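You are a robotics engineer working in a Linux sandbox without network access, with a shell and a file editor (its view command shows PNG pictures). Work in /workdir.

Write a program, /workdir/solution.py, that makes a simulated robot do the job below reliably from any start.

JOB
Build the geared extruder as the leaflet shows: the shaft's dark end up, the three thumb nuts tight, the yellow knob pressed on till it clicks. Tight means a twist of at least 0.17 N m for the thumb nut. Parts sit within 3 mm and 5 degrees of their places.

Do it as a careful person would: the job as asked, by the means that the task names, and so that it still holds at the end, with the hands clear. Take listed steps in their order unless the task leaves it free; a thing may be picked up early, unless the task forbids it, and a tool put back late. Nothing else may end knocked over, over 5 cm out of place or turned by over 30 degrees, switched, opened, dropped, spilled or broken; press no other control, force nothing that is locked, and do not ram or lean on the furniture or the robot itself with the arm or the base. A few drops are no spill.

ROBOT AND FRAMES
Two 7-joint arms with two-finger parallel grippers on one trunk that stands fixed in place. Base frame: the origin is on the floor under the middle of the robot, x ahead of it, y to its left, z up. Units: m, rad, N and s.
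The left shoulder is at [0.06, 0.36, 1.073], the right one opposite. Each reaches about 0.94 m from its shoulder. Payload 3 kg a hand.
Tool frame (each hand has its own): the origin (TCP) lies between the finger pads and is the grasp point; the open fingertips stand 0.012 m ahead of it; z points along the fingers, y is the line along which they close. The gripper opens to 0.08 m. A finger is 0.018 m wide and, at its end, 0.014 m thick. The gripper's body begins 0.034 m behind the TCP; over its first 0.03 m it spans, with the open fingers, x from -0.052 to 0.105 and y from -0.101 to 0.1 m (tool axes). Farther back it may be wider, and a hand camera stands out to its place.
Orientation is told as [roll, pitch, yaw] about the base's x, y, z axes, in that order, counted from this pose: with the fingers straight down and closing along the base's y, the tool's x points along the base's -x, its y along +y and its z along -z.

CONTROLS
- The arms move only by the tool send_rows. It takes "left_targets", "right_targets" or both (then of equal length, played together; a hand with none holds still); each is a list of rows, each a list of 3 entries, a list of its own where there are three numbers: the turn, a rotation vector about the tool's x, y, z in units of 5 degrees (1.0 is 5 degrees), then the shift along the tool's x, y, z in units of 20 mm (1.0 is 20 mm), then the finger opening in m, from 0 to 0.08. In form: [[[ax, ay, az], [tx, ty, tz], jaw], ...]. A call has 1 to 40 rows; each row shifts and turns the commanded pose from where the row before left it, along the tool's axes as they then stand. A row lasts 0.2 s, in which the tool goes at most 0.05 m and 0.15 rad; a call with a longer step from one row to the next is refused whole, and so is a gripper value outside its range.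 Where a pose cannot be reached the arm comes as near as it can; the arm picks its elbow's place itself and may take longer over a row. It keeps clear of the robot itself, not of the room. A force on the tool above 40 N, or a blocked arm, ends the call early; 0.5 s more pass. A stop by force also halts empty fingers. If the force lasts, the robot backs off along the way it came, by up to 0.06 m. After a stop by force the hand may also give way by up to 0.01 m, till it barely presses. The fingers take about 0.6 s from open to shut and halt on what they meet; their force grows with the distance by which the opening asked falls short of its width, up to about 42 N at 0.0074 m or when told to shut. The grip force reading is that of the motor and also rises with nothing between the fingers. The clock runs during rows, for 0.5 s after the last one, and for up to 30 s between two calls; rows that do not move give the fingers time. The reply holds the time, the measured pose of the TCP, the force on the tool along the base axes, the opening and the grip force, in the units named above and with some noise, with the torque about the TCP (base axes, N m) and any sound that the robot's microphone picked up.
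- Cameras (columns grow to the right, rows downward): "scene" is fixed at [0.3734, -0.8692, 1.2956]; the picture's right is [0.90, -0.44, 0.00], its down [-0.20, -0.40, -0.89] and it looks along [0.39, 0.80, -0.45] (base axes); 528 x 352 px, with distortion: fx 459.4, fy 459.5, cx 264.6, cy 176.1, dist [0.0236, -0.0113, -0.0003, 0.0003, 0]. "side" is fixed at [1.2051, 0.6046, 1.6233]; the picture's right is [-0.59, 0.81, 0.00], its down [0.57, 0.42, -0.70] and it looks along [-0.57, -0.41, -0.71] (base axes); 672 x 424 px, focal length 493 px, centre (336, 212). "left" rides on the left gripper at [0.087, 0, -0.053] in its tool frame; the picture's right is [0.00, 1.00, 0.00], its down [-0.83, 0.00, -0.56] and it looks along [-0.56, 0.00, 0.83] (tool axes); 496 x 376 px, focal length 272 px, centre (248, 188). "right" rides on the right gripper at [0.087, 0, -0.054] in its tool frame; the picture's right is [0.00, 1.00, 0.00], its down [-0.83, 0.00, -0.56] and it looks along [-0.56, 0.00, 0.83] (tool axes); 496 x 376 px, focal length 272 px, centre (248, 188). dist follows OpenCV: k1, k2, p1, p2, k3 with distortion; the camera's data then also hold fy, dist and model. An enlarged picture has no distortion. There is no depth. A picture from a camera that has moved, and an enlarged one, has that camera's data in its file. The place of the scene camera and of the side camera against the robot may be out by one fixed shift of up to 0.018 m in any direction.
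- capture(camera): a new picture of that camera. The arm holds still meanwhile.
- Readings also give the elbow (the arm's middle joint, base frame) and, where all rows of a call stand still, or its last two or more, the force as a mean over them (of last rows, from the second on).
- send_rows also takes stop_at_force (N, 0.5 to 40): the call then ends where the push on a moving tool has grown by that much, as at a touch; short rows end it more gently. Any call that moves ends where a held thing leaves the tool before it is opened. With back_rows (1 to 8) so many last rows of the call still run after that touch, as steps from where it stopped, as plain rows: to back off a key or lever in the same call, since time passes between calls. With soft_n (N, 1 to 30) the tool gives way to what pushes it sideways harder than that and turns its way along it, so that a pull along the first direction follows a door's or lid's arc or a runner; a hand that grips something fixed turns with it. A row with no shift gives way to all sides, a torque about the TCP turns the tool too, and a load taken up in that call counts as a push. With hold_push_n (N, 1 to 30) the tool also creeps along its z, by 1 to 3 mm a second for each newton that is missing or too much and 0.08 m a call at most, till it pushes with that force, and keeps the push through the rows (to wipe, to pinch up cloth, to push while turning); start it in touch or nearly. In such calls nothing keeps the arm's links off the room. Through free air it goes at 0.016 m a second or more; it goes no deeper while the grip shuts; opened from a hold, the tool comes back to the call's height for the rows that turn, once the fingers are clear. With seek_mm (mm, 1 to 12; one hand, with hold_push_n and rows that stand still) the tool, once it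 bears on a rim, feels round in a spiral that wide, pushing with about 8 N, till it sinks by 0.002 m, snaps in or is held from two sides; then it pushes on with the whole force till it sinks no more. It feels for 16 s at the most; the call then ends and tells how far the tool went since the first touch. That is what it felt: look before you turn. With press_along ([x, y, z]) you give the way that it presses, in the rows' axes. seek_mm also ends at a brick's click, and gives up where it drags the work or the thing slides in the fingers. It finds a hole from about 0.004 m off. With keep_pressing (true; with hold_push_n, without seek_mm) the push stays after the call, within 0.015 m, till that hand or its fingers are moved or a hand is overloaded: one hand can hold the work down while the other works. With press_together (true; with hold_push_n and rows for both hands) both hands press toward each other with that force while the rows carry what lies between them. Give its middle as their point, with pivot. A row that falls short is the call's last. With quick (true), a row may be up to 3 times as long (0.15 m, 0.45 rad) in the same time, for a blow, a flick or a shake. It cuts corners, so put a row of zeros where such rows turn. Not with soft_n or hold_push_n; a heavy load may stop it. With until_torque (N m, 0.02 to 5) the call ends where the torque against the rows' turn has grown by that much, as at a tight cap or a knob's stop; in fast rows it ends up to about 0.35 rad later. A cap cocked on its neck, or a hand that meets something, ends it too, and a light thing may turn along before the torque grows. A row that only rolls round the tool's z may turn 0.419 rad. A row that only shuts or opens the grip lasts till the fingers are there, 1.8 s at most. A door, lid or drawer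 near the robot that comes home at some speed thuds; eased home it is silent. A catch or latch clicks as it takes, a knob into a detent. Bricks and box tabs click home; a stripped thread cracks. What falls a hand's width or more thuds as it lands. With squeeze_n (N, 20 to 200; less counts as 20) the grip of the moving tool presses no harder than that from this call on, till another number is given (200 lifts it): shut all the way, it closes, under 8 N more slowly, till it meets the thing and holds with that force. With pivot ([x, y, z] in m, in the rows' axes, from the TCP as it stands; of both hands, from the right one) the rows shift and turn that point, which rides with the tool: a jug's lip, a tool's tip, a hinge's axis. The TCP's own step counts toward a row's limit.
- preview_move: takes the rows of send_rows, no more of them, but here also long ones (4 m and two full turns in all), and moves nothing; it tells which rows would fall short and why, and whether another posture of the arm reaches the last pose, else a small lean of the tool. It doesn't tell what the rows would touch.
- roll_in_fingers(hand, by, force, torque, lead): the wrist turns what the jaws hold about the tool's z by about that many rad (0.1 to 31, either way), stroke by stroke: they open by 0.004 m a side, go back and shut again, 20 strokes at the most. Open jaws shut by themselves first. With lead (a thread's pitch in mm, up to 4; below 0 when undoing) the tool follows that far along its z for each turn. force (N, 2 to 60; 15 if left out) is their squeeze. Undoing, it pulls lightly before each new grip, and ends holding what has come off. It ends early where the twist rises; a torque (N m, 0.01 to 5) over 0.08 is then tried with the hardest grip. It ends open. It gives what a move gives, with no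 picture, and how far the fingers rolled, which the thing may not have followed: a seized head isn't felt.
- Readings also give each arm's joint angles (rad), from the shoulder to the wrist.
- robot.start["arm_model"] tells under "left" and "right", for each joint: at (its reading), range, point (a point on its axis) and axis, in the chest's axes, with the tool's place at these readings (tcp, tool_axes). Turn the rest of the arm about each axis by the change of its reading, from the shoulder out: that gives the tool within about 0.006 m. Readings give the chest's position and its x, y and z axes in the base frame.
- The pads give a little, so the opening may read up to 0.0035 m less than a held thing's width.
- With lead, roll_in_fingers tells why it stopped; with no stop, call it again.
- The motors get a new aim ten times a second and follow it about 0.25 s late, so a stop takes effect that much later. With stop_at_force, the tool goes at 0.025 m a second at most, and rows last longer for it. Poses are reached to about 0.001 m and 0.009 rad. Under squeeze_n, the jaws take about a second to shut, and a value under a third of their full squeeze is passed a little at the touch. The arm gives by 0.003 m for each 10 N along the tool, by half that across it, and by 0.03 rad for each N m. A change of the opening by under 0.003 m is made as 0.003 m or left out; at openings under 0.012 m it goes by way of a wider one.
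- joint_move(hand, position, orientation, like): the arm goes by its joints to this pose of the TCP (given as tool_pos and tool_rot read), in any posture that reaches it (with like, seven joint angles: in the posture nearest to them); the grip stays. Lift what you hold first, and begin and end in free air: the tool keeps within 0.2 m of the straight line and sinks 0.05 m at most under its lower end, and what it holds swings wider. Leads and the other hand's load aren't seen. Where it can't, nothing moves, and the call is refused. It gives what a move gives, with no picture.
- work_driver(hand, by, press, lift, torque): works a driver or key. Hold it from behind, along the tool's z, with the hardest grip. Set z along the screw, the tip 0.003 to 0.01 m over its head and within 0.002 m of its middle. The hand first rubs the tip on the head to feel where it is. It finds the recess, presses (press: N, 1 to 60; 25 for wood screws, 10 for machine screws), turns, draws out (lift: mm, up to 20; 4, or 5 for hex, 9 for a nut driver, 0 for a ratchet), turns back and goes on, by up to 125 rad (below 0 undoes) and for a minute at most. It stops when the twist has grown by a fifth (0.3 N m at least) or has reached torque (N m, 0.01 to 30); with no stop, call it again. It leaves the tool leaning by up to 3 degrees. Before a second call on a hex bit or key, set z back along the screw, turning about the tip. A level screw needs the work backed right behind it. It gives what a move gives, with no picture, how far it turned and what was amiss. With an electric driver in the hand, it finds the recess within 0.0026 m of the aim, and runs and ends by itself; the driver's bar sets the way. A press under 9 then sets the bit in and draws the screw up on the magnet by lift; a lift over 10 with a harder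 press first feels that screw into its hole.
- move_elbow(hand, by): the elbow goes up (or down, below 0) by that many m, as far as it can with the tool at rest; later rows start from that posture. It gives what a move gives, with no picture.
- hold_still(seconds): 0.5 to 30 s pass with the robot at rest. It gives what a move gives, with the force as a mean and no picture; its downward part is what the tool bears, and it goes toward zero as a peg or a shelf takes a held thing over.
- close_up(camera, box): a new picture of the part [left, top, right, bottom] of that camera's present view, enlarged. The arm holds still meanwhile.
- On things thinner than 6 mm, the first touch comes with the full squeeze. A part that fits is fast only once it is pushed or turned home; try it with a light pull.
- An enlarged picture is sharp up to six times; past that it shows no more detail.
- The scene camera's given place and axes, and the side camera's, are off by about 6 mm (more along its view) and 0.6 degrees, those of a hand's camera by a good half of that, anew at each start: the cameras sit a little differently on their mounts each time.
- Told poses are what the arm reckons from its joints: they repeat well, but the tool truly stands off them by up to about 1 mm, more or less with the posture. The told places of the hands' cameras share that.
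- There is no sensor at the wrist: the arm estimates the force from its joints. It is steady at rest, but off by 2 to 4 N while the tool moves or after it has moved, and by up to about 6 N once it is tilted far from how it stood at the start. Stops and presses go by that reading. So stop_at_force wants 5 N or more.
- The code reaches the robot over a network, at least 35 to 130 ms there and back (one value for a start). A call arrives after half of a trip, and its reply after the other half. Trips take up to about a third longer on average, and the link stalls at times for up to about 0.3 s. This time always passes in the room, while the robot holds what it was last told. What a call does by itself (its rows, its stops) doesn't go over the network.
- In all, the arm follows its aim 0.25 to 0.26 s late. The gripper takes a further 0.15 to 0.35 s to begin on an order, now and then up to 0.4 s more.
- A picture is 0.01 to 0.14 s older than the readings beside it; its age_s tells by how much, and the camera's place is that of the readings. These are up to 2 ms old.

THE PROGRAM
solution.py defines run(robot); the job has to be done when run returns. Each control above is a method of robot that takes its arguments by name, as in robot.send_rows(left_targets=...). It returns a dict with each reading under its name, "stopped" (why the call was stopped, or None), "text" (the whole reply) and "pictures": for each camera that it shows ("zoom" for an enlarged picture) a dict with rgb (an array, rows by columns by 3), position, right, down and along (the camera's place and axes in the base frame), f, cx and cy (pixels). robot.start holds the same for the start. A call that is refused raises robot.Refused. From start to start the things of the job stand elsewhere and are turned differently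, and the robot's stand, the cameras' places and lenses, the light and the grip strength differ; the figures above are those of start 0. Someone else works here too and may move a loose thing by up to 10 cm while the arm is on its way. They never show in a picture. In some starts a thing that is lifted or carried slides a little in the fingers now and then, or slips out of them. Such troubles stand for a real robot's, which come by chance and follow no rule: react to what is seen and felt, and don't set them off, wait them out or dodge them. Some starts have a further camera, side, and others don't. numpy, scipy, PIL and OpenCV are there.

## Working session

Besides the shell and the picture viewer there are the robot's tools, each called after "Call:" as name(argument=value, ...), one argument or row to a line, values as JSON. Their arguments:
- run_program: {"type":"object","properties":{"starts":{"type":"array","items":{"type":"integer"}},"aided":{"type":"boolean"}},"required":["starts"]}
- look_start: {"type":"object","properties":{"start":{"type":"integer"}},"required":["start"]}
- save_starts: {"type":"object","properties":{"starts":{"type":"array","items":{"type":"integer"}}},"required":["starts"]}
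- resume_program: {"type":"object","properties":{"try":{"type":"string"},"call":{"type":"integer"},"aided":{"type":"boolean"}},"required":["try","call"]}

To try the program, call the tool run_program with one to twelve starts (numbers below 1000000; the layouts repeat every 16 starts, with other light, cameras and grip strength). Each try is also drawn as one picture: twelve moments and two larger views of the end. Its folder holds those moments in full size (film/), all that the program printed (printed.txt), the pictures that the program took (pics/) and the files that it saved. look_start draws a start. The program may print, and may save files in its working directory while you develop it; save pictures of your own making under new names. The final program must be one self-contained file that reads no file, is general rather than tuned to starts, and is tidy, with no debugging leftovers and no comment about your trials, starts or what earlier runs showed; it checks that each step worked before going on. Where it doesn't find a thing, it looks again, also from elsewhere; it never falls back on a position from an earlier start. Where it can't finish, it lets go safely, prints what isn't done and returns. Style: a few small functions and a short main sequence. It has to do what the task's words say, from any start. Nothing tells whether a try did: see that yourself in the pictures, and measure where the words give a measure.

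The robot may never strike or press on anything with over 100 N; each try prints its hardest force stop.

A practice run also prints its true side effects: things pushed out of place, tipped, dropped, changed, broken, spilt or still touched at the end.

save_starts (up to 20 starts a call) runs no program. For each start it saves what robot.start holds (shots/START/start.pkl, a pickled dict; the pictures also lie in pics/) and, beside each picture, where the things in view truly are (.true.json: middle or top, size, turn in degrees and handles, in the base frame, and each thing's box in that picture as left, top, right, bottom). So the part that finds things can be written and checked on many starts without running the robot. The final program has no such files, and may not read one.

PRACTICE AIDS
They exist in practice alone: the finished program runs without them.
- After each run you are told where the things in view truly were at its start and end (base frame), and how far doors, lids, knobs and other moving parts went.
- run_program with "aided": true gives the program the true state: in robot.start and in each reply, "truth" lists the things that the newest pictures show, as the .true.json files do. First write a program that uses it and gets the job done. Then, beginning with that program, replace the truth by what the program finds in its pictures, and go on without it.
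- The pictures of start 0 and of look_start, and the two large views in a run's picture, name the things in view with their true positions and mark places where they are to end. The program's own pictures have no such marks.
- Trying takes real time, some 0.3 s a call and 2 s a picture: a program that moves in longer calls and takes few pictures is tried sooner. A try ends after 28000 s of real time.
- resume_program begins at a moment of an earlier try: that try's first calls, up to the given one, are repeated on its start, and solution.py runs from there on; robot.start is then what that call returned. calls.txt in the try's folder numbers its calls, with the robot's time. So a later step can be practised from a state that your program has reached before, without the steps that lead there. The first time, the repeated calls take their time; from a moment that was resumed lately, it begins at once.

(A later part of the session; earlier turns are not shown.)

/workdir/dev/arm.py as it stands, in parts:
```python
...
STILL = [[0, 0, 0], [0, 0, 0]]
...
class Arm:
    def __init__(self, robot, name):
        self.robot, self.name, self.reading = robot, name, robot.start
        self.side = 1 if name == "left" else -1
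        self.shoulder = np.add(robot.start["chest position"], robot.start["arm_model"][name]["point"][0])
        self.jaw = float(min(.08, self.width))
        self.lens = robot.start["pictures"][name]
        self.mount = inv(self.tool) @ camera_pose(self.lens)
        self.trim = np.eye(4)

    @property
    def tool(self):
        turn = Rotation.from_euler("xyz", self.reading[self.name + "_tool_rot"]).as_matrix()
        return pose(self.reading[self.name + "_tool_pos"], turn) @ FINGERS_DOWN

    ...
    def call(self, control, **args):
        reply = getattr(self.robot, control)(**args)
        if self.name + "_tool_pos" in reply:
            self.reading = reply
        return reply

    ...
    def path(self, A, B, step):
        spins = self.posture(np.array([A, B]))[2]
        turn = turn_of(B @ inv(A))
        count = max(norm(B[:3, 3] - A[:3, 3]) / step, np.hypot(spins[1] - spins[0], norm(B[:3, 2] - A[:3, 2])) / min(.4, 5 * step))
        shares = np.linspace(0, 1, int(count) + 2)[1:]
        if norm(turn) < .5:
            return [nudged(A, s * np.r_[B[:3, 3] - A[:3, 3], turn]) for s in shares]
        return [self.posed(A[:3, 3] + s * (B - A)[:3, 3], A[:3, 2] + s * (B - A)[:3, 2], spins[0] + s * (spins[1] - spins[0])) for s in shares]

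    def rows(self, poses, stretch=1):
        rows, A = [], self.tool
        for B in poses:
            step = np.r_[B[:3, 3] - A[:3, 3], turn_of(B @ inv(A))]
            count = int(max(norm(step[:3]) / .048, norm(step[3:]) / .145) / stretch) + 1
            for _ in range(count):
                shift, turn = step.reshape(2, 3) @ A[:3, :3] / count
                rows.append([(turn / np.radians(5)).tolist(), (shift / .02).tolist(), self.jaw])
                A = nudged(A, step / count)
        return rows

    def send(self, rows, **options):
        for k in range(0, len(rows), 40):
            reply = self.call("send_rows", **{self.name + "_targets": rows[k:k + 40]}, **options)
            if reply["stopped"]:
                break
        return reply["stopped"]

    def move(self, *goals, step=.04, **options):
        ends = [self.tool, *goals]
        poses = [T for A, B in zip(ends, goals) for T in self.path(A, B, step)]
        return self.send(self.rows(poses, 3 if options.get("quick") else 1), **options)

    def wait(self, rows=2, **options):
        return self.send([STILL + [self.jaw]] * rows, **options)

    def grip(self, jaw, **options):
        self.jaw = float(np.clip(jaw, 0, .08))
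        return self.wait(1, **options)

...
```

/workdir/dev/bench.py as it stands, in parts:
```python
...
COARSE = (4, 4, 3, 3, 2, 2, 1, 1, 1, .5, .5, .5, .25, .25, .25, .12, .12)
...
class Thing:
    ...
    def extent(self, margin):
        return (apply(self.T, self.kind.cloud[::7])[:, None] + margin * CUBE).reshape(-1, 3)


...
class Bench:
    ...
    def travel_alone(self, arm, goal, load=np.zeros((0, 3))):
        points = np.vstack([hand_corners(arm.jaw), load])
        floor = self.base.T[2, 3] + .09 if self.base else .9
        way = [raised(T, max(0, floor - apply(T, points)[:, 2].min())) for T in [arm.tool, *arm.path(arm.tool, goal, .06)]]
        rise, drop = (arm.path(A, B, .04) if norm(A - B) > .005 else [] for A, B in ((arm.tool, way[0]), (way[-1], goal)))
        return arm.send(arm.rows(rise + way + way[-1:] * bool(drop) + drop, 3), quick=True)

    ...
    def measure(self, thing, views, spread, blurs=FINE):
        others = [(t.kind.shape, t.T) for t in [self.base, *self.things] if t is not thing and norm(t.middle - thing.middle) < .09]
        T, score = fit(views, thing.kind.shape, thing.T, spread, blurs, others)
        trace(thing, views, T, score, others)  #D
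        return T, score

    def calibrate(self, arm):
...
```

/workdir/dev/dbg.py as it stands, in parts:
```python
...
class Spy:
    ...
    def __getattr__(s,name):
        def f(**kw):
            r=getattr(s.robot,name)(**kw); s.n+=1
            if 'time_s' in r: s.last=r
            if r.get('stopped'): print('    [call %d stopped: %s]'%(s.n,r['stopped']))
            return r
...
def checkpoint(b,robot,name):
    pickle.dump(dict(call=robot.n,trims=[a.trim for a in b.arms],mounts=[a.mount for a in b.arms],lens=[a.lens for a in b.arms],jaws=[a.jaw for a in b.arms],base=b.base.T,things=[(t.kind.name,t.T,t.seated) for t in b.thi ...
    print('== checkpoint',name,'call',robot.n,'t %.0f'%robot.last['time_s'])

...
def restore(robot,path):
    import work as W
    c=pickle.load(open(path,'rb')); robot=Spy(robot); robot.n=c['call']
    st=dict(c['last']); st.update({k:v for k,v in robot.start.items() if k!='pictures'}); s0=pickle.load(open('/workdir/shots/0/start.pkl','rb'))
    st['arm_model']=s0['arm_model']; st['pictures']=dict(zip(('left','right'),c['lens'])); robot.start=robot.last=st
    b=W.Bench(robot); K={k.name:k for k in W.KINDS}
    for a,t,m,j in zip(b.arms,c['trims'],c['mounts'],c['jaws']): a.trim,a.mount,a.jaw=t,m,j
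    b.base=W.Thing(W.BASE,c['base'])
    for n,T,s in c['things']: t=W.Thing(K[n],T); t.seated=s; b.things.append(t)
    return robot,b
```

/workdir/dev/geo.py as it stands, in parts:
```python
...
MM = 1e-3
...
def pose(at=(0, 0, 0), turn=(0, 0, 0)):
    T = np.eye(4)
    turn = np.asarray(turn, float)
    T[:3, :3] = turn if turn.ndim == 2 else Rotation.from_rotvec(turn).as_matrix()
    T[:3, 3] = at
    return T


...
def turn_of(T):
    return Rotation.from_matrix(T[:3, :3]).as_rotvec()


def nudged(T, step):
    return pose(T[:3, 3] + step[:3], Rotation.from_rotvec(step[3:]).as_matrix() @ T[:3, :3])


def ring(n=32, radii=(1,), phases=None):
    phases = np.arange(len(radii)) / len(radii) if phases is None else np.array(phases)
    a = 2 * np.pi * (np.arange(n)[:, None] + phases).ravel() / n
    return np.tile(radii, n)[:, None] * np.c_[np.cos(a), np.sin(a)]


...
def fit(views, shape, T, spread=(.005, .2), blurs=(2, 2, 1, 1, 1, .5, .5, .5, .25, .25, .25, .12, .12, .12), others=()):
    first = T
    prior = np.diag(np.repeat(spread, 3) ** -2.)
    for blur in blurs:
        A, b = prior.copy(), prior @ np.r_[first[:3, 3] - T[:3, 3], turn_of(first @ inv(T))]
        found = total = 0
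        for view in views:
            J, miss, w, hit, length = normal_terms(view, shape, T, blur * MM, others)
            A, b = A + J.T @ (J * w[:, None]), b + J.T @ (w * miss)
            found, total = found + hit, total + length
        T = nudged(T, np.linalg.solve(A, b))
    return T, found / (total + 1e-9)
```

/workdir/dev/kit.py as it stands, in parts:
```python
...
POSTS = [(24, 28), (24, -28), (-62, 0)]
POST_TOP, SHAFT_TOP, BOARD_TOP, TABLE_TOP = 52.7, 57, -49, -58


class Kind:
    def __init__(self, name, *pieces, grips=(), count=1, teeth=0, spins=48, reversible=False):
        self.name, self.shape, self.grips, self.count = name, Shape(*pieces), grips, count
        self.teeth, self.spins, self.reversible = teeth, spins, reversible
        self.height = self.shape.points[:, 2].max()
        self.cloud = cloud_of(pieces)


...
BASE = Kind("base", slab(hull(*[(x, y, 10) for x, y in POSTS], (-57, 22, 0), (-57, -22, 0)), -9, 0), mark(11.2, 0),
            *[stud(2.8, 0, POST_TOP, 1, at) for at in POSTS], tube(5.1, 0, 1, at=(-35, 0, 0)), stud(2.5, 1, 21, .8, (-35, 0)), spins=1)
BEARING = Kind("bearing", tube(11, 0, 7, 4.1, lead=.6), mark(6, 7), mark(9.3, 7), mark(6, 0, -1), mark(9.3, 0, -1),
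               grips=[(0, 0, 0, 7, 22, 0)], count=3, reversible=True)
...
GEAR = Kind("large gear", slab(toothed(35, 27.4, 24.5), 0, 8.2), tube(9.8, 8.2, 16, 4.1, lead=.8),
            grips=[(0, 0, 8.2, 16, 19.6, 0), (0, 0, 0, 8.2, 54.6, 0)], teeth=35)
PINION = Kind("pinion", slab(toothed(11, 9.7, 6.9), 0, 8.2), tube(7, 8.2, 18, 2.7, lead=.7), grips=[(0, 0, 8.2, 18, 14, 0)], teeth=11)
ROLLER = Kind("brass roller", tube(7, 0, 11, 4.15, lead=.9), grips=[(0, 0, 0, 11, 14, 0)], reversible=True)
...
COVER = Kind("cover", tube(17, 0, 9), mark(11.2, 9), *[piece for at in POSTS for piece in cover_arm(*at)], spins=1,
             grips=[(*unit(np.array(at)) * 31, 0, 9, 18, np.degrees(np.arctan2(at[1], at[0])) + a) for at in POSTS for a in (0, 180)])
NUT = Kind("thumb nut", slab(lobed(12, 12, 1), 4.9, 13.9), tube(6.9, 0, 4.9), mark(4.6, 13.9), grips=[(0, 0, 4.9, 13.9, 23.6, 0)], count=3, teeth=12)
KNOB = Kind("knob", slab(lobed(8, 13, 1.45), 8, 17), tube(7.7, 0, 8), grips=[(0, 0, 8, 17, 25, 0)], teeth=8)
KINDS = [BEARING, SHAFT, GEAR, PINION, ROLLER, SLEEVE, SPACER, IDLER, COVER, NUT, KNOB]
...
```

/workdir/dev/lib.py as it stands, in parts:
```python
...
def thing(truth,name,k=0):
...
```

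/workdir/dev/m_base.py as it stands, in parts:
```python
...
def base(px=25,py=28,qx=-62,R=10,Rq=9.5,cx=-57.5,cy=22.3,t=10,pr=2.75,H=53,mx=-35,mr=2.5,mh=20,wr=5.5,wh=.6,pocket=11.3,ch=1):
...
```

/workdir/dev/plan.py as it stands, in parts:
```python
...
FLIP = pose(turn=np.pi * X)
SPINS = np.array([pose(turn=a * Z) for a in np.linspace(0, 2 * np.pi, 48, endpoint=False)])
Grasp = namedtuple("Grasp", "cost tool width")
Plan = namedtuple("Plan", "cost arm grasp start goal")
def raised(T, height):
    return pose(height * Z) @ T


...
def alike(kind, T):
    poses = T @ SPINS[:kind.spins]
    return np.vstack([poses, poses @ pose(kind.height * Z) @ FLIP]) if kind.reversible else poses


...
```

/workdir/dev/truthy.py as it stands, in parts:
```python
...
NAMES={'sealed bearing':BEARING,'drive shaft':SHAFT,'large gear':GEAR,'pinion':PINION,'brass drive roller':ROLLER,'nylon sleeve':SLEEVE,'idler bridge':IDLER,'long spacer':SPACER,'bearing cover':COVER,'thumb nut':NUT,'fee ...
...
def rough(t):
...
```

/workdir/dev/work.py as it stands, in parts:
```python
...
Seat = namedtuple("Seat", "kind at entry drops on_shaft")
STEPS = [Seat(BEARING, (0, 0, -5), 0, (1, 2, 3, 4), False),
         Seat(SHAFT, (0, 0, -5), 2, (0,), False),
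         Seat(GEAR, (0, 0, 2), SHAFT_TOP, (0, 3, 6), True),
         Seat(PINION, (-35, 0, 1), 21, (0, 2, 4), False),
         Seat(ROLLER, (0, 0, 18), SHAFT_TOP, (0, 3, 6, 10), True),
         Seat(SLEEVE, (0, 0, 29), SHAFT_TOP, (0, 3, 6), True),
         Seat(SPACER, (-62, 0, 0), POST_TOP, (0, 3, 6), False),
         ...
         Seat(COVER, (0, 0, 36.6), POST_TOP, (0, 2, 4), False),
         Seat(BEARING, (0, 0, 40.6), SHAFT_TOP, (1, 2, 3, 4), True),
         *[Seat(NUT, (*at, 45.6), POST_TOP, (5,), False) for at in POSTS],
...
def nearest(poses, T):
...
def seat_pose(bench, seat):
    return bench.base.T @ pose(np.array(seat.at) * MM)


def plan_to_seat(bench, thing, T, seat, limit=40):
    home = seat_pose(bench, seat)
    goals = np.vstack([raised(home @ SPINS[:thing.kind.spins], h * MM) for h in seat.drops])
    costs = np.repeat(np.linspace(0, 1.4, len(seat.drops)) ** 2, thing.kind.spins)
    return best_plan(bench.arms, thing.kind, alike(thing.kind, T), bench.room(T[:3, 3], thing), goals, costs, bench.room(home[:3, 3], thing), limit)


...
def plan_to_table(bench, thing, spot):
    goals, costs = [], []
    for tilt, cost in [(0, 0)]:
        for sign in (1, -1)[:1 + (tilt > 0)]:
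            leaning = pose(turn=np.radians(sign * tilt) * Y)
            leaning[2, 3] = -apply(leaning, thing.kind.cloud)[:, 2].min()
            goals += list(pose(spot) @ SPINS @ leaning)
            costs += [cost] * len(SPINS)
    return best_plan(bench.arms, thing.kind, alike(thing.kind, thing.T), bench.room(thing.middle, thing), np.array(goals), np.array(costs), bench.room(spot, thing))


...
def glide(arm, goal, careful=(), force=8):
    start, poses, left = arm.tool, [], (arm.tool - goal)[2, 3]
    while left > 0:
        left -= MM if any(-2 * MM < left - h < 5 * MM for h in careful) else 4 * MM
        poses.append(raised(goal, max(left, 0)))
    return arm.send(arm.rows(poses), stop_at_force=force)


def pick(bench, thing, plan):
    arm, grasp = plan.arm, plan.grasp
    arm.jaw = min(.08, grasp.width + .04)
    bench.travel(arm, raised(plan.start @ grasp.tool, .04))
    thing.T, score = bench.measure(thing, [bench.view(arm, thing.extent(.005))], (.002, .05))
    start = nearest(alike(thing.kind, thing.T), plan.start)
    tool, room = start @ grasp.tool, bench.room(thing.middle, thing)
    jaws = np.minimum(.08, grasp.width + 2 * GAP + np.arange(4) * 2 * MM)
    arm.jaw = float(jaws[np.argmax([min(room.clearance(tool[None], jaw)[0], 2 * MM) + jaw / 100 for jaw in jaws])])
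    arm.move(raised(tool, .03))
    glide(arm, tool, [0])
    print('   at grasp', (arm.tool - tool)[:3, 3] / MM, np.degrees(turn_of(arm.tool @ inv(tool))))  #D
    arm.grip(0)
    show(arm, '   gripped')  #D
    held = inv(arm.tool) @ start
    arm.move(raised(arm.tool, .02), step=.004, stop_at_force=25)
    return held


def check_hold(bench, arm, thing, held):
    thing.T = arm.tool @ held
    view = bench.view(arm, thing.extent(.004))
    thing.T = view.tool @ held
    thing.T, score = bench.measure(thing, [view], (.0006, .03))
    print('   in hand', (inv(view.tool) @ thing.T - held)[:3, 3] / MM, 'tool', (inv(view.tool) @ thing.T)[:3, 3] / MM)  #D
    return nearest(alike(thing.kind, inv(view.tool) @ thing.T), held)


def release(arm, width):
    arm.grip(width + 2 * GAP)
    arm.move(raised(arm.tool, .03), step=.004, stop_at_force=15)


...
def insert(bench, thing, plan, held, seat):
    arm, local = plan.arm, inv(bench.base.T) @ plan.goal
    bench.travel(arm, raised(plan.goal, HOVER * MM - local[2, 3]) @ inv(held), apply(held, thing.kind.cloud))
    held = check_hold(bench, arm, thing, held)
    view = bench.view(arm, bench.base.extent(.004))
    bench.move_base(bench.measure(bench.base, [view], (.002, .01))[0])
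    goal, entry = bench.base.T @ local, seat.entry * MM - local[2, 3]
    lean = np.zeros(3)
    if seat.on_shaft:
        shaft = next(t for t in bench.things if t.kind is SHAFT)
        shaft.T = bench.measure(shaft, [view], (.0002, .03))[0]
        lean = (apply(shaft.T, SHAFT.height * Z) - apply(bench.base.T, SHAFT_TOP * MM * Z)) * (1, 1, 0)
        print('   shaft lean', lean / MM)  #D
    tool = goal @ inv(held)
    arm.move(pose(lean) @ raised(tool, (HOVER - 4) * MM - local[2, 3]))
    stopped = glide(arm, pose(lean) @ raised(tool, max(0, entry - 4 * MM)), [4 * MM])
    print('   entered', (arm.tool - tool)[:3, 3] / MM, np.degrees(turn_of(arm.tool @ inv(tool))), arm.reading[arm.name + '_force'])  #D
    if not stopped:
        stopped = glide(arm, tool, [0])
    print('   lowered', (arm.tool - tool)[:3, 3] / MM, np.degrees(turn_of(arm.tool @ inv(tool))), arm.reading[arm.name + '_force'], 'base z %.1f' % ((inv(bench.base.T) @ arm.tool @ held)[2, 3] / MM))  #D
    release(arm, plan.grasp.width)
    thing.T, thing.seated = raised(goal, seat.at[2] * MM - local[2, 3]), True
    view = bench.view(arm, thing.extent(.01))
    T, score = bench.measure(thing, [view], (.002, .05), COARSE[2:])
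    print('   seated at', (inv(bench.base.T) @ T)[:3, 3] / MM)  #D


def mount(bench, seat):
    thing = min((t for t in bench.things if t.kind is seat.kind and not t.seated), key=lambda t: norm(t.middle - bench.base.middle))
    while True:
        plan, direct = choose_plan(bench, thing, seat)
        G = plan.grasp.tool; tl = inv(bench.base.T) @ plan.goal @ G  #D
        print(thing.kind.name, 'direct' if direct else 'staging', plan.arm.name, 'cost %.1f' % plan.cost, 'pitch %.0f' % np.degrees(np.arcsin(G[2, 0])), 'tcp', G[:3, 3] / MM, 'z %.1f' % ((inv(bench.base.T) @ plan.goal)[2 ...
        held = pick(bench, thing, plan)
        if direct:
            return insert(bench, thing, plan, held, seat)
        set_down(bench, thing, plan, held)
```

View /workdir/runs/012_start7/side.png

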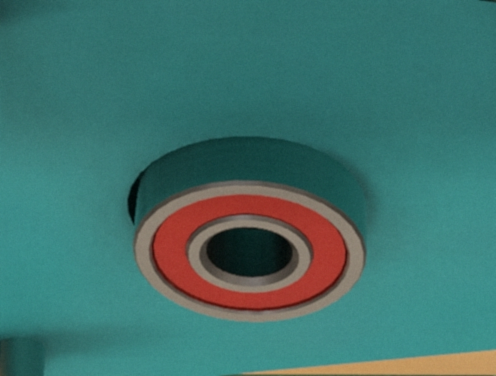

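```bash
cd /workdir/dev; python3 - <<'E'
s=open('arm.py').read()
s=s.replace("        self.trim = np.eye(4)\n","        self.trim, self.aim = np.eye(4), self.tool\n")
a=s.index("    def rows("); b=s.index("    def wait(")
s=s[:a]+'''    def rows(self, poses, stretch=1):
        rows = []
        for T in poses:
            step = gap_between(self.aim, T)
            count = int(max(norm(step[:3]) / .048, norm(step[3:]) / .145) / stretch) + 1
            for _ in range(count):
                shift, turn = step.reshape(2, 3) @ self.aim[:3, :3] / count
                rows.append([(turn / np.radians(5)).tolist(), (shift / .02).tolist(), self.jaw])
                self.aim = nudged(self.aim, step / count)
        return rows

    def send(self, rows, **options):
        for k in range(0, len(rows), 40):
            stopped = self.call("send_rows", **{self.name + "_targets": rows[k:k + 40]}, **options)["stopped"]
            if stopped:
                break
        error = gap_between(self.aim, self.tool)
        astray = stopped or "hold_push_n" in options or norm(error[:3]) > .002 or norm(error[3:]) > .02
        self.aim = nudged(self.aim, error * (1 if astray else .4 * any(row[:2] != STILL for row in rows)))
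        return stopped

    def move(self, *goals, step=.04, **options):
        ends = [self.aim, *goals]
        return self.send(self.rows([T for A, B in zip(ends, goals) for T in self.path(A, B, step)]), **options)

    def press(self, force, rows=3, **options):
        return self.wait(rows, hold_push_n=force, press_along=(-self.tool[2, :3]).tolist(), **options)

'''+s[b:]
s=s.replace('''        turn = turn_of(B @ inv(A))
        count = max(norm(B[:3, 3] - A[:3, 3]) / step,''','''        gap = gap_between(A, B)
        count = max(norm(gap[:3]) / step,''').replace('''        if norm(turn) < .5:
            return [nudged(A, s * np.r_[B[:3, 3] - A[:3, 3], turn]) for s in shares]''','''        if norm(gap[3:]) < .5:
            return [nudged(A, s * gap) for s in shares]''')
open('arm.py','w').write(s)
s=open('geo.py').read()
s=s.replace("def ring(",'''def gap_between(A, B):
    return np.r_[B[:3, 3] - A[:3, 3], turn_of(B @ inv(A))]


def ring(''')
s=s.replace("np.diag(np.repeat(spread, 3) ** -2.)","np.diag(np.repeat(spread, 6 // len(spread)) ** -2.)").replace("prior @ np.r_[first[:3, 3] - T[:3, 3], turn_of(first @ inv(T))]","prior @ gap_between(T, first)")
open('geo.py','w').write(s)
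s=open('kit.py').read()
s=s.replace("52.7, 57, -49","52.7, 56, -49")
s=s.replace('''grips=(), count=1, teeth=0, spins=48, reversible=False):''','''grips=(), count=1, spins=48, reversible=False):''').replace("self.teeth, self.spins, self.reversible = teeth, spins, reversible","self.spins, self.reversible = rotations(spins), reversible")
s=s.replace("class Kind:",'''def rotations(count):
    return np.array([pose(turn=2 * np.pi * k / count * Z) for k in range(count)])


class Kind:''')
s=s.replace("teeth=35","spins=35").replace("grips=[(0, 0, 8.2, 18, 14, 0)], teeth=11","grips=[(0, 0, 8.2, 18, 14, a) for a in (0, 11, 22)], spins=11")
s=s.replace("grips=[(0, 0, 4.9, 13.9, 23.6, 0)], count=3, teeth=12","grips=[(0, 0, 4.9, 13.9, 23.4, 15)], count=3, spins=12").replace("grips=[(0, 0, 8, 17, 25, 0)], teeth=8","grips=[(0, 0, 8, 17, 24.2, 22.5), (0, 0, 8, 17, 26, 0)], spins=8")
open('kit.py','w').write(s)
s=open('plan.py').read()
s=s.replace("SPINS = np.array([pose(turn=a * Z) for a in np.linspace(0, 2 * np.pi, 48, endpoint=False)])\n","").replace("T @ SPINS[:kind.spins]","T @ kind.spins")
open('plan.py','w').write(s)
s=open('bench.py').read()
s=s.replace("for T in [arm.tool, *arm.path(arm.tool, goal, .06)]]","for T in [arm.aim, *arm.path(arm.aim, goal, .06)]]").replace("((arm.tool, way[0])","((arm.aim, way[0])")
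open('bench.py','w').write(s)
s=open('work.py').read()
s=s.replace("(0, 0, -5), 0, (1, 2, 3, 4)","(0, 0, -6), 0, (2, 3, 4)").replace("(0, 0, -5), 2","(0, 0, -6), 1").replace("(0, 0, 2)","(0, 0, 1)").replace("(0, 0, 18)","(0, 0, 17)").replace("(0, 0, 29)","(0, 0, 28)").replace("(0, 0, 40.6), SHAFT_TOP, (1, 2, 3, 4)","(0, 0, 39.6), SHAFT_TOP, (2, 3, 4)")
s=s.replace('''    return bench.base.T @ pose(np.array(seat.at) * MM)
''','''    spin = 0
    if seat.kind is PINION:
        x, y, _ = (inv(bench.base.T) @ next(t.T for t in bench.things if t.kind is GEAR))[:3, 0]
        spin = ((np.pi - np.arctan2(y, x)) * len(GEAR.spins) - np.pi) / len(PINION.spins)
    return bench.base.T @ pose(np.array(seat.at) * MM, spin * Z)
''')
s=s.replace("home @ SPINS[:thing.kind.spins]","home @ thing.kind.spins").replace("** 2, thing.kind.spins)","** 2, len(thing.kind.spins))")
s=s.replace("pose(spot) @ SPINS @","pose(spot) @ rotations(48) @").replace("len(SPINS)","48")
s=s.replace("start, poses, left = arm.tool, [], (arm.tool - goal)[2, 3]","poses, left = [], max(1e-6, (arm.aim - goal)[2, 3])")
s=s.replace("held = inv(arm.tool) @ start\n    arm.move(raised(arm.tool, .02)","held = inv(arm.tool) @ start\n    arm.move(raised(arm.aim, .02)").replace("arm.move(raised(arm.tool, .03), step=.004","arm.move(raised(arm.aim, .03), step=.004")
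s=s.replace("return nearest(alike(thing.kind, inv(view.tool) @ thing.T), held)","return inv(view.tool) @ thing.T")
a=s.index("    if not stopped:"); b=s.index("def mount(")
s=s[:a]+'''    if not stopped:
        stopped = glide(arm, tool, [2 * MM])
    def report(tag): print('  ', tag, (arm.tool - tool)[:3, 3] / MM, np.degrees(turn_of(arm.tool @ inv(tool))), arm.reading[arm.name + '_force'], 'base z %.1f' % ((inv(bench.base.T) @ arm.tool @ held)[2, 3] / MM), 'call', arm.robot.n, 't', arm.reading['time_s'])  #D
    report('lowered')
    if seat.kind is BEARING or stopped and (arm.tool - tool)[2, 3] > 1.5 * MM and seat.kind not in (NUT, KNOB):
        arm.press(8, seek_mm=3); report('sought'); print('     ', arm.reading['text'][:arm.reading['text'].index('time_s')])
    if seat.kind is NUT:
        return thing, held, arm
    release(arm, plan.grasp.width)
    thing.T, thing.seated = raised(goal, seat.at[2] * MM - local[2, 3]), True
    view = bench.view(arm, thing.extent(.01))
    T, score = bench.measure(thing, [view], (.0003, .0003, .004, .03, .03, .1), COARSE[2:])
    thing.T = T
    print('   seated at', (inv(bench.base.T) @ T)[:3, 3] / MM)  #D


'''+s[b:]
open('work.py','w').write(s)
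s=open('dbg.py').read()
s=s.replace("a.trim,a.mount,a.jaw=t,m,j","a.trim,a.mount,a.jaw=t,m,j")
open('dbg.py','w').write(s)
E
cat > /workdir/solution.py <<'E'
import sys,time; sys.path.insert(0,'/workdir/dev')
from dbg import *
from work import *
from truthy import rough,NAMES
np.set_printoptions(precision=2,suppress=True,linewidth=150)
def run(robot):
    sys.stdout=open('log.txt','w',buffering=1)
    robot=Spy(robot); b=Bench(robot)
    L=robot.start['truth']; L=L['things'] if isinstance(L,dict) else L
    b.things=[Thing(*rough(t)) for t in L if t['name'] in NAMES and t['name']!='extruder base']
    cover=[t for t in b.things if t.kind is COVER][0]; b.base=Thing(BASE,pose([.795,cover.T[1,3]+.228,.798],-np.pi/2*Z))
    for a in b.arms[::-1]: b.calibrate(a)
    for i,seat in enumerate(STEPS[:11]):
        checkpoint(b,robot,i); mount(b,seat)
    checkpoint(b,robot,i+1)
    import resource; print('cpu',time.process_time(),'mem',resource.getrusage(0).ru_maxrss)
E
sed -i "s/print('    \[call %d stopped: %s\]'%(s.n,r\['stopped'\]))/print('    [call %d stopped: %s]'%(s.n,r['stopped'].replace('the force on the tool changed by as much as was asked','force').split('; the commanded')[0]))/" dbg.py
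```

```text
(no output)
```

Call:
run_program(
  starts=[7,8],
  aided=true,
)

```text
start 7: the program ran to its end; ended at 507 s after 218 calls; force stops 1, the hardest at 40 N; side effects: none; picture: runs/014_start7/film.png
truly, at the start (base frame, m): sealed bearing middle [0.745, 0.125, 0.758], turned -90.0 degrees; sealed bearing middle [0.745, 0.185, 0.758], turned -90.0 degrees; sealed bearing middle [0.745, 0.245, 0.758], turned -90.0 degrees; drive shaft middle [0.745, 0.305, 0.78], turned -90.0 degrees; large gear middle [0.82, 0.21, 0.763], turned -90.0 degrees; pinion middle [0.702, -0.047, 0.758], turned 72.0 degrees; brass drive roller middle [0.658, 0.276, 0.746], turned -65.0 degrees; nylon sleeve middle [0.855, 0.295, 0.759], turned -90.0 degrees; idler bridge middle [0.699, -0.248, 0.767], turned -6.0 degrees; long spacer middle [0.718, 0.089, 0.767], turned -95.0 degrees; bearing cover middle [0.835, -0.224, 0.763], turned -90.0 degrees; thumb nut middle [0.914, -0.315, 0.756], turned -174.0 degrees; thumb nut middle [0.709, -0.35, 0.756], turned -168.0 degrees; thumb nut middle [0.662, -0.396, 0.747], turned 5.0 degrees; feed knob middle [0.795, -0.134, 0.757], turned 124.0 degrees
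truly, at the end (base frame, m): sealed bearing middle [0.795, -0.014, 0.797], turned -55.0 degrees; sealed bearing middle [0.664, 0.085, 0.744], turned -95.0 degrees; sealed bearing middle [0.678, -0.057, 0.744], turned -57.0 degrees; drive shaft middle [0.795, -0.014, 0.823], turned -130.0 degrees; large gear middle [0.795, -0.014, 0.808], turned -137.0 degrees; pinion middle [0.796, 0.022, 0.808], turned 64.0 degrees; brass drive roller middle [0.795, -0.015, 0.822], turned 31.0 degrees; nylon sleeve middle [0.743, -0.071, 0.753], turned 143.0 degrees; idler bridge middle [0.796, -0.03, 0.816], turned -91.0 degrees; long spacer middle [0.796, 0.048, 0.816], turned -61.0 degrees; bearing cover middle [0.796, 0.005, 0.839], turned -91.0 degrees; thumb nut middle [0.91, -0.316, 0.756], turned -175.0 degrees; thumb nut middle [0.704, -0.348, 0.756], turned -169.0 degrees; thumb nut middle [0.662, -0.396, 0.747], turned 5.0 degrees; feed knob middle [0.794, -0.133, 0.757], turned 123.0 degrees; extruder base middle [0.796, 0.005, 0.8], turned -91.0 degrees

start 8: the program crashed; ended at 427 s after 201 calls; force stops 0; side effects: none; picture: runs/014_start8/film.png
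truly, at the start (base frame, m): sealed bearing middle [0.745, 0.025, 0.758], turned -90.0 degrees; sealed bearing middle [0.745, 0.085, 0.758], turned -90.0 degrees; sealed bearing middle [0.745, 0.145, 0.758], turned -90.0 degrees; drive shaft middle [0.745, 0.205, 0.78], turned -90.0 degrees; large gear middle [0.82, 0.11, 0.763], turned -90.0 degrees; pinion middle [0.765, -0.013, 0.758], turned -134.0 degrees; brass drive roller middle [0.661, 0.215, 0.745], turned 50.0 degrees; nylon sleeve middle [0.855, 0.195, 0.759], turned -90.0 degrees; idler bridge middle [0.785, -0.22, 0.767], turned -90.0 degrees; long spacer middle [0.724, -0.062, 0.767], turned -96.0 degrees; bearing cover middle [0.835, -0.324, 0.763], turned -90.0 degrees; thumb nut middle [0.781, -0.49, 0.747], turned 74.0 degrees; thumb nut middle [0.693, -0.382, 0.756], turned -107.0 degrees; thumb nut middle [0.653, -0.434, 0.747], turned -63.0 degrees; feed knob middle [0.699, -0.335, 0.757], turned -25.0 degrees; extruder base middle [0.795, -0.096, 0.8], turned -90.0 degrees
truly, at the end (base frame, m): sealed bearing middle [0.797, -0.115, 0.799], turned -57.0 degrees; sealed bearing middle [0.797, -0.135, 0.826], turned -70.0 degrees; sealed bearing middle [0.745, 0.145, 0.758], turned -90.0 degrees; drive shaft middle [0.797, -0.115, 0.823], turned -40.0 degrees; large gear middle [0.797, -0.115, 0.811], turned 58.0 degrees; pinion middle [0.796, -0.08, 0.808], turned -23.0 degrees; brass drive roller middle [0.798, -0.115, 0.824], turned -29.0 degrees; nylon sleeve middle [0.798, -0.115, 0.834], turned -75.0 degrees; idler bridge middle [0.797, -0.133, 0.817], turned -89.0 degrees; long spacer middle [0.795, -0.053, 0.816], turned -20.0 degrees; bearing cover middle [0.796, -0.096,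 0.842], turned -88.0 degrees; thumb nut middle [0.781, -0.49, 0.747], turned 74.0 degrees; thumb nut middle [0.696, -0.383, 0.756], turned -107.0 degrees; thumb nut middle [0.653, -0.434, 0.747], turned -63.0 degrees; feed knob middle [0.702, -0.336, 0.757], turned -24.0 degrees; extruder base middle [0.796, -0.096, 0.8], turned -88.0 degrees
Traceback (most recent call last):
  File "solution.py", line 14, in run
    checkpoint(b,robot,i); mount(b,seat)
                           ~~~~~^^^^^^^^
  File "/workdir/dev/work.py", line 156, in mount
    G = plan.grasp.tool; tl = inv(bench.base.T) @ plan.goal @ G  #D
        ^^^^^^^^^^
AttributeError: 'NoneType' object has no attribute 'grasp'
```

```bash
cd /workdir/runs; for s in 8; do grep -v '^    f0\(0.\|10\)_base\|at grasp\|gripped' 014_start$s/log.txt | cut -c1-250 | sed 's/turned.*//'; done
```

```text
  calibration right [-0.13 -3.09 -0.57] [-0.02 -0.06 -0.22] base [0.1  0.3  0.02] [ 0.13 -0.12  0.07] rms [0.16 0.28 0.37 0.11 0.1  0.05]
  calibration left [-2.1   2.13  0.31] [ 0.08 -0.07 -0.04] base [ 0.81  0.79 -0.86] [-0.11  0.15  0.09] rms [0.07 0.12 0.52 0.03 0.05 0.05]
== checkpoint 0 call 22 t 32
   costs [np.float64(8.0), np.float64(7.4), np.float64(2.9)]
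bearing direct right cost 8.0 pitch -4 tcp [ 2.36  0.   16.19] z -2.0 closing -90 call 22
    f011_bearing score 0.63 moved [ 0.43  0.87 -0.41] 
    f012_bearing score 0.67 moved [-0.18  0.51  0.34] 
   in hand [-0.53  0.18 -0.3 ] tool [ 3.24  0.32 15.65]
    f013_base score 0.82 moved [-0.57 -0.83  1.76] 
   entered [-0.1  -0.12  0.1 ] [-0.25 -0.14  0.21] [-0.9, -0.8, 1.2]
   lowered [-0.1  -0.12  0.1 ] [-0.25 -0.14  0.21] [-0.6, -0.8, 1.1] base z -1.9 call 35 t 71.2
   sought [ 1.   -0.92 -1.4 ] [ 0.21  0.09 -1.26] [-0.1, 5.2, 7.3] base z -3.4 call 36 t 88.3
      
    f014_bearing score 0.37 moved [0.16 0.09 2.59] 
   seated at [-0.08  0.16 -3.41]
== checkpoint 1 call 39 t 92
shaft direct left cost 3.2 pitch -29 tcp [-2.34  0.   53.84] z -6.0 closing 142 call 39
    f015_shaft score 0.53 moved [ 1.48  1.1  -0.19] 
    f016_shaft score 0.79 moved [-0.15 -0.27 -0.46] 
   in hand [ 0.19 -0.31  0.42] tool [24.1   0.22 48.97]
    f017_base score 0.88 moved [ 1.46  0.6  -2.01] 
   entered [-0.26 -0.13  3.15] [-0.16 -0.14 -0.06] [-1.0, 0.9, 0.9]
   lowered [-0.16  0.27  0.25] [ 0.    0.24 -0.06] [0.6, 1.7, 2.8] base z -5.8 call 52 t 118.7
    f018_shaft score 0.83 moved [ 0.05  0.09 -0.21] 
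   seated at [-0.09  0.05 -6.21]
== checkpoint 2 call 55 t 122
   costs [np.float64(9.4), np.float64(2.4), np.float64(2.4)]
large gear staging left cost 2.4 pitch -8 tcp [-1.11  0.   23.92] z -58.0 closing -158 call 55
    f019_gear score 0.68 moved [ 0.1   1.39 -0.11] 
large gear direct right cost 2.4 pitch 4 tcp [ 0.49  0.   22.98] z 4.0 closing -13 call 65
    f020_gear score 0.27 moved [ 0.25  0.13 -0.29] 
    f021_gear score 0.59 moved [0.83 0.2  0.79] 
   in hand [ 0.83 -0.38 -0.72] tool [ 0.19 -0.11 22.41]
    f022_base score 0.79 moved [-0.79 -0.98  1.42] 
    f023_shaft score 0.63 moved [-0.01  0.02 -0.  ] 
   shaft lean [-0.77  0.23 -0.  ]
   entered [-0.41  0.4  48.32] [ 0.13 -0.06  0.14] [-0.7, 0.4, 0.0]
   lowered [ 0.39 -0.5   1.72] [-0.   -0.15  0.13] [-1.7, -0.6, 5.0] base z 5.7 call 78 t 170.2
    f024_gear score 0.68 moved [ 0.46 -0.3   4.8 ] 
   seated at [0.29 0.46 5.8 ]
== checkpoint 3 call 81 t 174
pinion direct right cost 2.6 pitch -12 tcp [ 1.66  0.67 24.  ] z 1.0 closing -86 call 81
    f025_pinion score 0.61 moved [1.15 0.31 0.17] 
    f026_pinion score 0.56 moved [-0.39  0.09 -0.01] 
   in hand [-0.11  0.39  0.03] tool [ 6.78  0.13 23.2 ]
    f027_base score 0.78 moved [ 0.06  0.14 -0.24] 
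   entered [-0.41 -0.2  15.99] [ 0.11 -0.04 -0.23] [-1.6, -0.8, -1.1]
   lowered [-0.21  0.    0.19] [ 0.11 -0.04 -0.23] [-1.1, 0.7, 0.8] base z 1.2 call 93 t 196.2
    f028_pinion score 0.62 moved [-0.11  0.01 -0.1 ] 
   seated at [-35.01  -0.11   0.9 ]
== checkpoint 4 call 96 t 200
brass roller direct right cost 4.3 pitch 16 tcp [ 2.21  0.   18.69] z 20.0 closing -60 call 96
    f029_roller score 0.64 moved [-0.13 -0.65 -0.93] 
    f030_roller score 0.60 moved [ 0.    0.02 -0.45] 
   in hand [-0.14 -0.01  0.43] tool [-2.72  0.33 18.31]
    f031_base score 0.74 moved [-0.17  0.11 -0.11] 
    f032_shaft score 0.72 moved [ 0.01  0.   -0.  ] 
   shaft lean [-0.29  0.36 -0.  ]
   entered [-0.57  0.68 31.82] [-0.01 -0.29  0.03] [-1.3, -0.6, 0.6]
   lowered [0.43 0.08 0.52] [-0.    0.03  0.01] [-0.5, 0.8, 2.9] base z 20.5 call 108 t 221.3
    f033_roller score 0.32 moved [0.14 0.12 1.05] 
   seated at [-0.11  0.15 18.05]
== checkpoint 5 call 111 t 224
nylon sleeve direct left cost 5.4 pitch -29 tcp [-6.5   0.   13.54] z 31.0 closing 142 call 111
    f034_sleeve score 0.76 moved [ 2.06  1.14 -1.18] 
    f035_sleeve score 0.63 moved [0.13 0.03 0.44] 
   in hand [-0.28  0.1  -0.34] tool [ 0.36 -0.6  14.8 ]
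    f036_base score 0.85 moved [ 1.18  1.37 -0.72] 
    f037_shaft score 0.78 moved [ 0.02 -0.    0.  ] 
   shaft lean [ 1.   -0.19 -0.  ]
   entered [ 1.49  0.65 21.41] [-0.06  0.1  -0.15] [0.9, -0.1, 0.5]
   lowered [-0.01  0.25  1.01] [-0.06  0.1  -0.15] [-1.4, -1.7, 2.0] base z 32.0 call 124 t 249.6
    f038_sleeve score 0.56 moved [0.2  0.29 3.74] 
   seated at [-0.31  0.2  31.74]
== checkpoint 6 call 127 t 253
long spacer direct right cost 1.2 pitch -12 tcp [-1.69  0.   30.11] z 0.0 closing -120 call 127
    f039_spacer score 0.61 moved [1.61 0.91 0.92] 
    f040_spacer score 0.68 moved [ 0.17  0.37 -0.36] 
   in hand [-0.32  0.04  0.43] tool [ 3.91  0.18 29.25]
    f041_base score 0.80 moved [-1.16 -1.17  1.07] 
   entered [ 0.55  0.57 51.29] [-0.13 -0.11 -0.3 ] [-2.7, -1.5, 5.1]
   lowered [-0.05  0.17  0.19] [-0.13 -0.11  0.21] [-2.1, -0.1, 5.6] base z 0.2 call 140 t 277.7
    f042_spacer score 0.76 moved [-0.01 -0.02 -0.16] 
   seated at [-61.98  -0.02  -0.16]
== checkpoint 7 call 143 t 282
idler bridge direct right cost 1.2 pitch -4 tcp [-0.07  0.   35.6 ] z 0.0 closing -90 call 143
    f043_bridge score 0.68 moved [ 1.53 -0.08  0.17] 
    f044_bridge score 0.72 moved [-0.61  0.48  0.29] 
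   in hand [-0.5   0.61 -0.26] tool [ 2.39  0.52 34.65]
    f045_base score 0.85 moved [ 0.11 -0.18 -0.45] 
   entered [ 0.19 -0.23 47.79] [0.23 0.03 0.19] [-0.6, -0.6, -0.5]
   lowered [ 0.99 -0.63  0.69] [ 0.23 -0.09  0.18] [0.0, -0.4, 2.9] base z 0.7 call 155 t 303.3
    f046_bridge score 0.66 moved [0.68 0.   1.67] 
   seated at [24.    0.68  1.67]
== checkpoint 8 call 158 t 307
   costs [None, np.float64(9.8), np.float64(2.9)]
bearing staging left cost 2.9 pitch 0 tcp [ 0.  0. 15.] z -58.0 closing -166 call 158
    f047_bearing score 0.36 moved [ 0.97  0.96 -1.12] 
   costs [np.float64(9.6), np.float64(9.8), np.float64(3.0)]
bearing direct right cost 9.6 pitch 8 tcp [-4.69  0.   16.75] z 25.9 closing -142 call 169
    f048_bearing score 0.63 moved [ 0.27 -0.27 -2.15] 
    f049_bearing score 0.58 moved [0.43 0.33 0.13] 
   in hand [-0.52 -0.   -0.2 ] tool [-7.07  0.22 14.87]
    f050_base score 0.81 moved [0.85 0.03 0.15] 
   entered [-0.22 -0.42  0.86] [ 0.16 -0.11 -0.2 ] [-0.6, -0.2, 3.1]
   lowered [-0.22 -0.42  0.76] [ 0.16 -0.11 -0.2 ] [-0.5, -0.1, 3.1] base z 26.7 call 182 t 382.5
   sought [ 1.38  0.28 -2.14] [ 0.19  0.22 -0.17] [-5.3, 1.0, 7.1] base z 23.8 call 183 t 399.5
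      
    f051_bearing score 0.24 moved [ 0.09 -0.16  0.25] 
   seated at [19.87  0.08 18.65]
== checkpoint 9 call 186 t 403
cover direct right cost 2.2 pitch -8 tcp [-27.61  -0.    11.55] z 36.6 closing -90 call 186
    f052_cover score 0.46 moved [ 2.51  0.94 -0.77] 
    f053_cover score 0.85 moved [-0.34 -0.57  1.32] 
   in hand [ 0.37  0.34 -1.39] tool [29.28 -0.02  6.6 ]
    f054_base score 0.79 moved [ 0.   -0.46  0.06] 
   entered [-0.16 -0.19 12.1 ] [-0.25 -0.19 -0.22] [-0.9, -0.3, 0.4]
   lowered [0.34 0.31 2.7 ] [-0.14 -0.07  0.14] [-2.3, -1.4, 5.7] base z 39.4 call 198 t 423.1
    f055_cover score 0.91 moved [0.09 0.27 3.08] 
   seated at [-0.27  0.1  39.68]
== checkpoint 10 call 201 t 427
   costs [None, None, np.float64(2.9)]
```

```bash
cd /workdir/runs; ls -l --time-style=full-iso 014_start7/ck_0.pkl 014_start7/ck_11.pkl 014_start7/film.png 014_start8/ck_10.pkl | cut -c30-; grep -v '^    f0\(0.\|10\)_base\|at grasp\|_base score\|checkpoint' 014_start7/log.txt | cut -c1-200 | sed 's/turned.* tilt/tilt/' | head -75; tail -1 014_start7/log.txt
```

```text
484 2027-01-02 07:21:12.813244196 +0000 014_start7/ck_0.pkl
563 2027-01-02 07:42:25.224043574 +0000 014_start7/ck_11.pkl
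867 1970-01-01 00:00:00.000000000 +0000 014_start7/film.png
479 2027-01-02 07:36:03.263516761 +0000 014_start8/ck_10.pkl
  calibration right [2.73 0.27 9.39] [-0.02 -0.27  0.08] base [ 0.42 -0.22 -0.31] [ 0.09 -0.1  -0.03] rms [0.14 0.14 0.21 0.06 0.06 0.02]
  calibration left [-3.75 -2.45  3.25] [0.03 0.05 0.19] base [ 0.15  0.31 -0.13] [-0.02 -0.04 -0.22] rms [0.08 0.11 0.3  0.07 0.07 0.08]
   costs [np.float64(12.3), np.float64(12.7), np.float64(2.9)]
bearing direct left cost 12.3 pitch -22 tcp [ 2.19  0.   17.59] z -2.0 closing 98 call 22
    f011_bearing score 0.57 moved [-0.2  -0.87 -0.46] tilt 0.3
   gripped t52 [744.1 122.4 772.8] [-0.007, -0.374, -2.091] F [0.7, -0.7, -0.1] T [-0.02, 0.02, 0.14] w 0.0207 26.6 
    f012_bearing score 0.64 moved [ 0.13 -0.28  0.64] tilt 0.6
   in hand [-0.51  0.1  -0.48] tool [ 8.06 -0.03 16.31]
   entered [-0.04  0.06  1.82] [ 0.2  -0.02 -0.13] [2.2, 0.1, 4.3]
   lowered [-0.04  0.06  1.82] [ 0.2  -0.02 -0.13] [2.1, 0.0, 4.2] base z -0.2 call 34 t 63.2
   sought [-3.04 -2.84 -0.38] [-0.18 -0.23 -0.35] [4.4, -0.3, 8.2] base z -2.4 call 35 t 80.2
      
    f014_bearing score 0.26 moved [-0.13 -0.07  3.84] tilt 2.3
   seated at [ 0.07 -0.12 -2.16]
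shaft direct left cost 1.5 pitch 16 tcp [ 2.18  0.   47.85] z -6.0 closing -8 call 38
    f015_shaft score 0.66 moved [ 2.43 -0.45 -0.39] tilt 0.1
   gripped t93 [746.7 302.  796.7] [0.002, 0.276, -1.575] F [-0.4, -0.9, 0.0] T [0.04, -0.2, 0.12] w 0.0078 26.7 
    f016_shaft score 0.68 moved [ 0.11  0.53 -0.03] tilt 0.6
   in hand [ 0.03 -0.54  0.04] tool [-10.61   0.09  47.01]
   entered [0.19 0.14 3.17] [-0.05  0.12  0.01] [0.6, -2.6, -0.8]
   lowered [0.09 0.14 0.57] [-0.05  0.12  0.01] [0.8, -0.6, 0.1] base z -5.4 call 50 t 105.8
    f018_shaft score 0.67 moved [-0.   -0.08 -0.27] tilt 0.1
   seated at [ 0.08 -0.   -6.27]
large gear direct left cost 3.6 pitch -12 tcp [-1.66  0.   23.83] z 4.0 closing 172 call 53
    f019_gear score 0.61 moved [ 0.22 -1.42  0.52] tilt 0.2
   gripped t119 [818.6 208.3 779.8] [0.003, -0.208, 0.208] F [0.1, -1.9, -0.1] T [0.29, -0.2, 0.07] w 0.0183 27.1 
    f020_gear score 0.52 moved [ 0.14 -0.31 -0.23] tilt 0.6
   in hand [-0.13 -0.29  0.26] tool [ 3.27 -0.39 24.36]
    f022_shaft score 0.72 moved [ 0.02 -0.09 -0.02] tilt 0.8
   shaft lean [ 0.93 -0.41 -0.  ]
   entered [ 1.1  -0.12 47.91] [-0.06  0.04  0.24] [0.3, -1.8, -0.1]
    [call 65 stopped: stopped in row 3 (left hand): force]
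   lowered [ 1.1  -0.02 45.81] [-0.04  0.15 -0.39] [-0.9, -0.1, -0.6] base z 49.8 call 65 t 129.4
   sought [-1.6  -0.12 -1.99] [-0.05 -0.83 -0.83] [5.2, -3.5, 6.7] base z 2.0 call 66 t 149.2
      
    f023_gear score 0.62 moved [-0.38  0.14  2.23] tilt 1.6
   seated at [-0.15 -0.38  3.23]
pinion direct left cost 2.6 pitch -12 tcp [-1.46  0.   24.85] z 1.0 closing 122 call 69
    f024_pinion score 0.58 moved [ 0.08  1.16 -0.35] tilt 1.1
   gripped t162 [700.6 -45.9 773.4] [0.002, -0.185, 0.089] F [2.1, -1.3, 0.1] T [0.19, 0.02, -0.06] w 0.0125 26.4 
    f025_pinion score 0.61 moved [-0.06  0.15  0.05] tilt 0.7
   in hand [ 0.15  0.03 -0.08] tool [ 3.29 -0.2  24.51]
   entered [-0.27 -0.09 15.7 ] [ 0.02  0.13 -0.26] [1.1, -3.1, -0.2]
   lowered [-0.17 -0.09  0.3 ] [ 0.12  0.19 -0.26] [-0.5, -0.5, 2.3] base z 1.3 call 81 t 175.1
    f027_pinion score 0.28 moved [0.42 0.26 1.07] tilt 3.0
   seated at [-35.26   0.43   2.07]
brass roller direct left cost 2.8 pitch 16 tcp [ 1.93  0.   17.73] z 20.0 closing -8 call 84
    f028_roller score 0.50 moved [ 1.2   0.35 -2.3 ] tilt 0.9
   gripped t188 [660.2 278.6 756.1] [0.01, 0.29, 0.831] F [0.3, -2.2, 0.1] T [0.32, -0.08, 0.04] w 0.0125 27.1 
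    f029_roller score 0.59 moved [-0.32 -0.59  0.02] tilt 1.3
   in hand [-0.23  0.62 -0.08] tool [-3.11 -0.33 17.72]
    f031_shaft score 0.72 moved [-0.03  0.02  0.02] tilt 1.5
   shaft lean [-1.58 -0.05 -0.  ]
   entered [-2.23 -0.33 31.49] [ 0.23 -0.02  0.03] [0.5, -0.6, -0.8]
   lowered [ 0.17  0.67 -0.21] [-0.08 -0.26 -0.04] [0.8, -1.1, 0.2] base z 19.8 call 96 t 201.2
    f032_roller score 0.23 moved [-0.01 -0.14 -0.55] tilt 0.9
   seated at [ 0.13 -0.01 16.45]
nylon sleeve direct left cost 2.8 pitch -16 tcp [-1.52  0.   13.29] z 31.0 closing 142 call 99
    f033_sleeve score 0.13 moved [ 1.36 -0.34  0.55] tilt 1.2
   gripped t214 [855.5 295.1 768. ] [-0.002, -0.26, -0.265] F [0.7, 0.1, 0.1] T [0.02, -0.07, 0.05] w 0.0129 27.0 
    f034_sleeve score 0.60 moved [ 0.17 -0.09  0.65] tilt 0.5
   in hand [-0.36  0.04 -0.57] tool [ 1.92 -0.13 11.7 ]
    f036_shaft score 0.73 moved [ 0.02 -0.01 -0.02] tilt 1.3
   shaft lean [-0.51 -1.29 -0.  ]
   entered [ 0.7  -1.36 26.19] [ 0.05 -0.08  0.25] [1.0, -1.2, 8.0]
    [call 111 stopped: stopped in row 4 (left hand): force]
   lowered [ 0.4  -0.56 25.29] [ 0.14 -0.23 -0.28] [1.0, -0.4, 1.3] base z 56.3 call 111 t 224.3
   sought [-1.   -2.36 25.39] [-0.08  0.03 -1.18] [0.2, -0.2, 9.1] base z 56.4 call 112 t 241.5
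      
    f037_sleeve score 0.31 moved [-0.27 -0.3  -5.87] tilt 1.9
   seated at [ 0.31 -0.29 22.13]
long spacer direct left cost 1.2 pitch -12 tcp [-1.69  0.   30.11] z -0.0 closing 120 call 115
    f038_spacer score 0.64 moved [ 2.05  0.16 -0.55] tilt 0.3
   gripped t254 [720.4  90.7 778.9] [-0.002, -0.201, -1.663] F [1.3, -0.9, 0.6] T [0.21, -0.01, 0.06] w 0.014 27.1 
    f039_spacer score 0.62 moved [0.12 0.05 0.83] tilt 0.0
cpu 73.600064029 mem 140280
```

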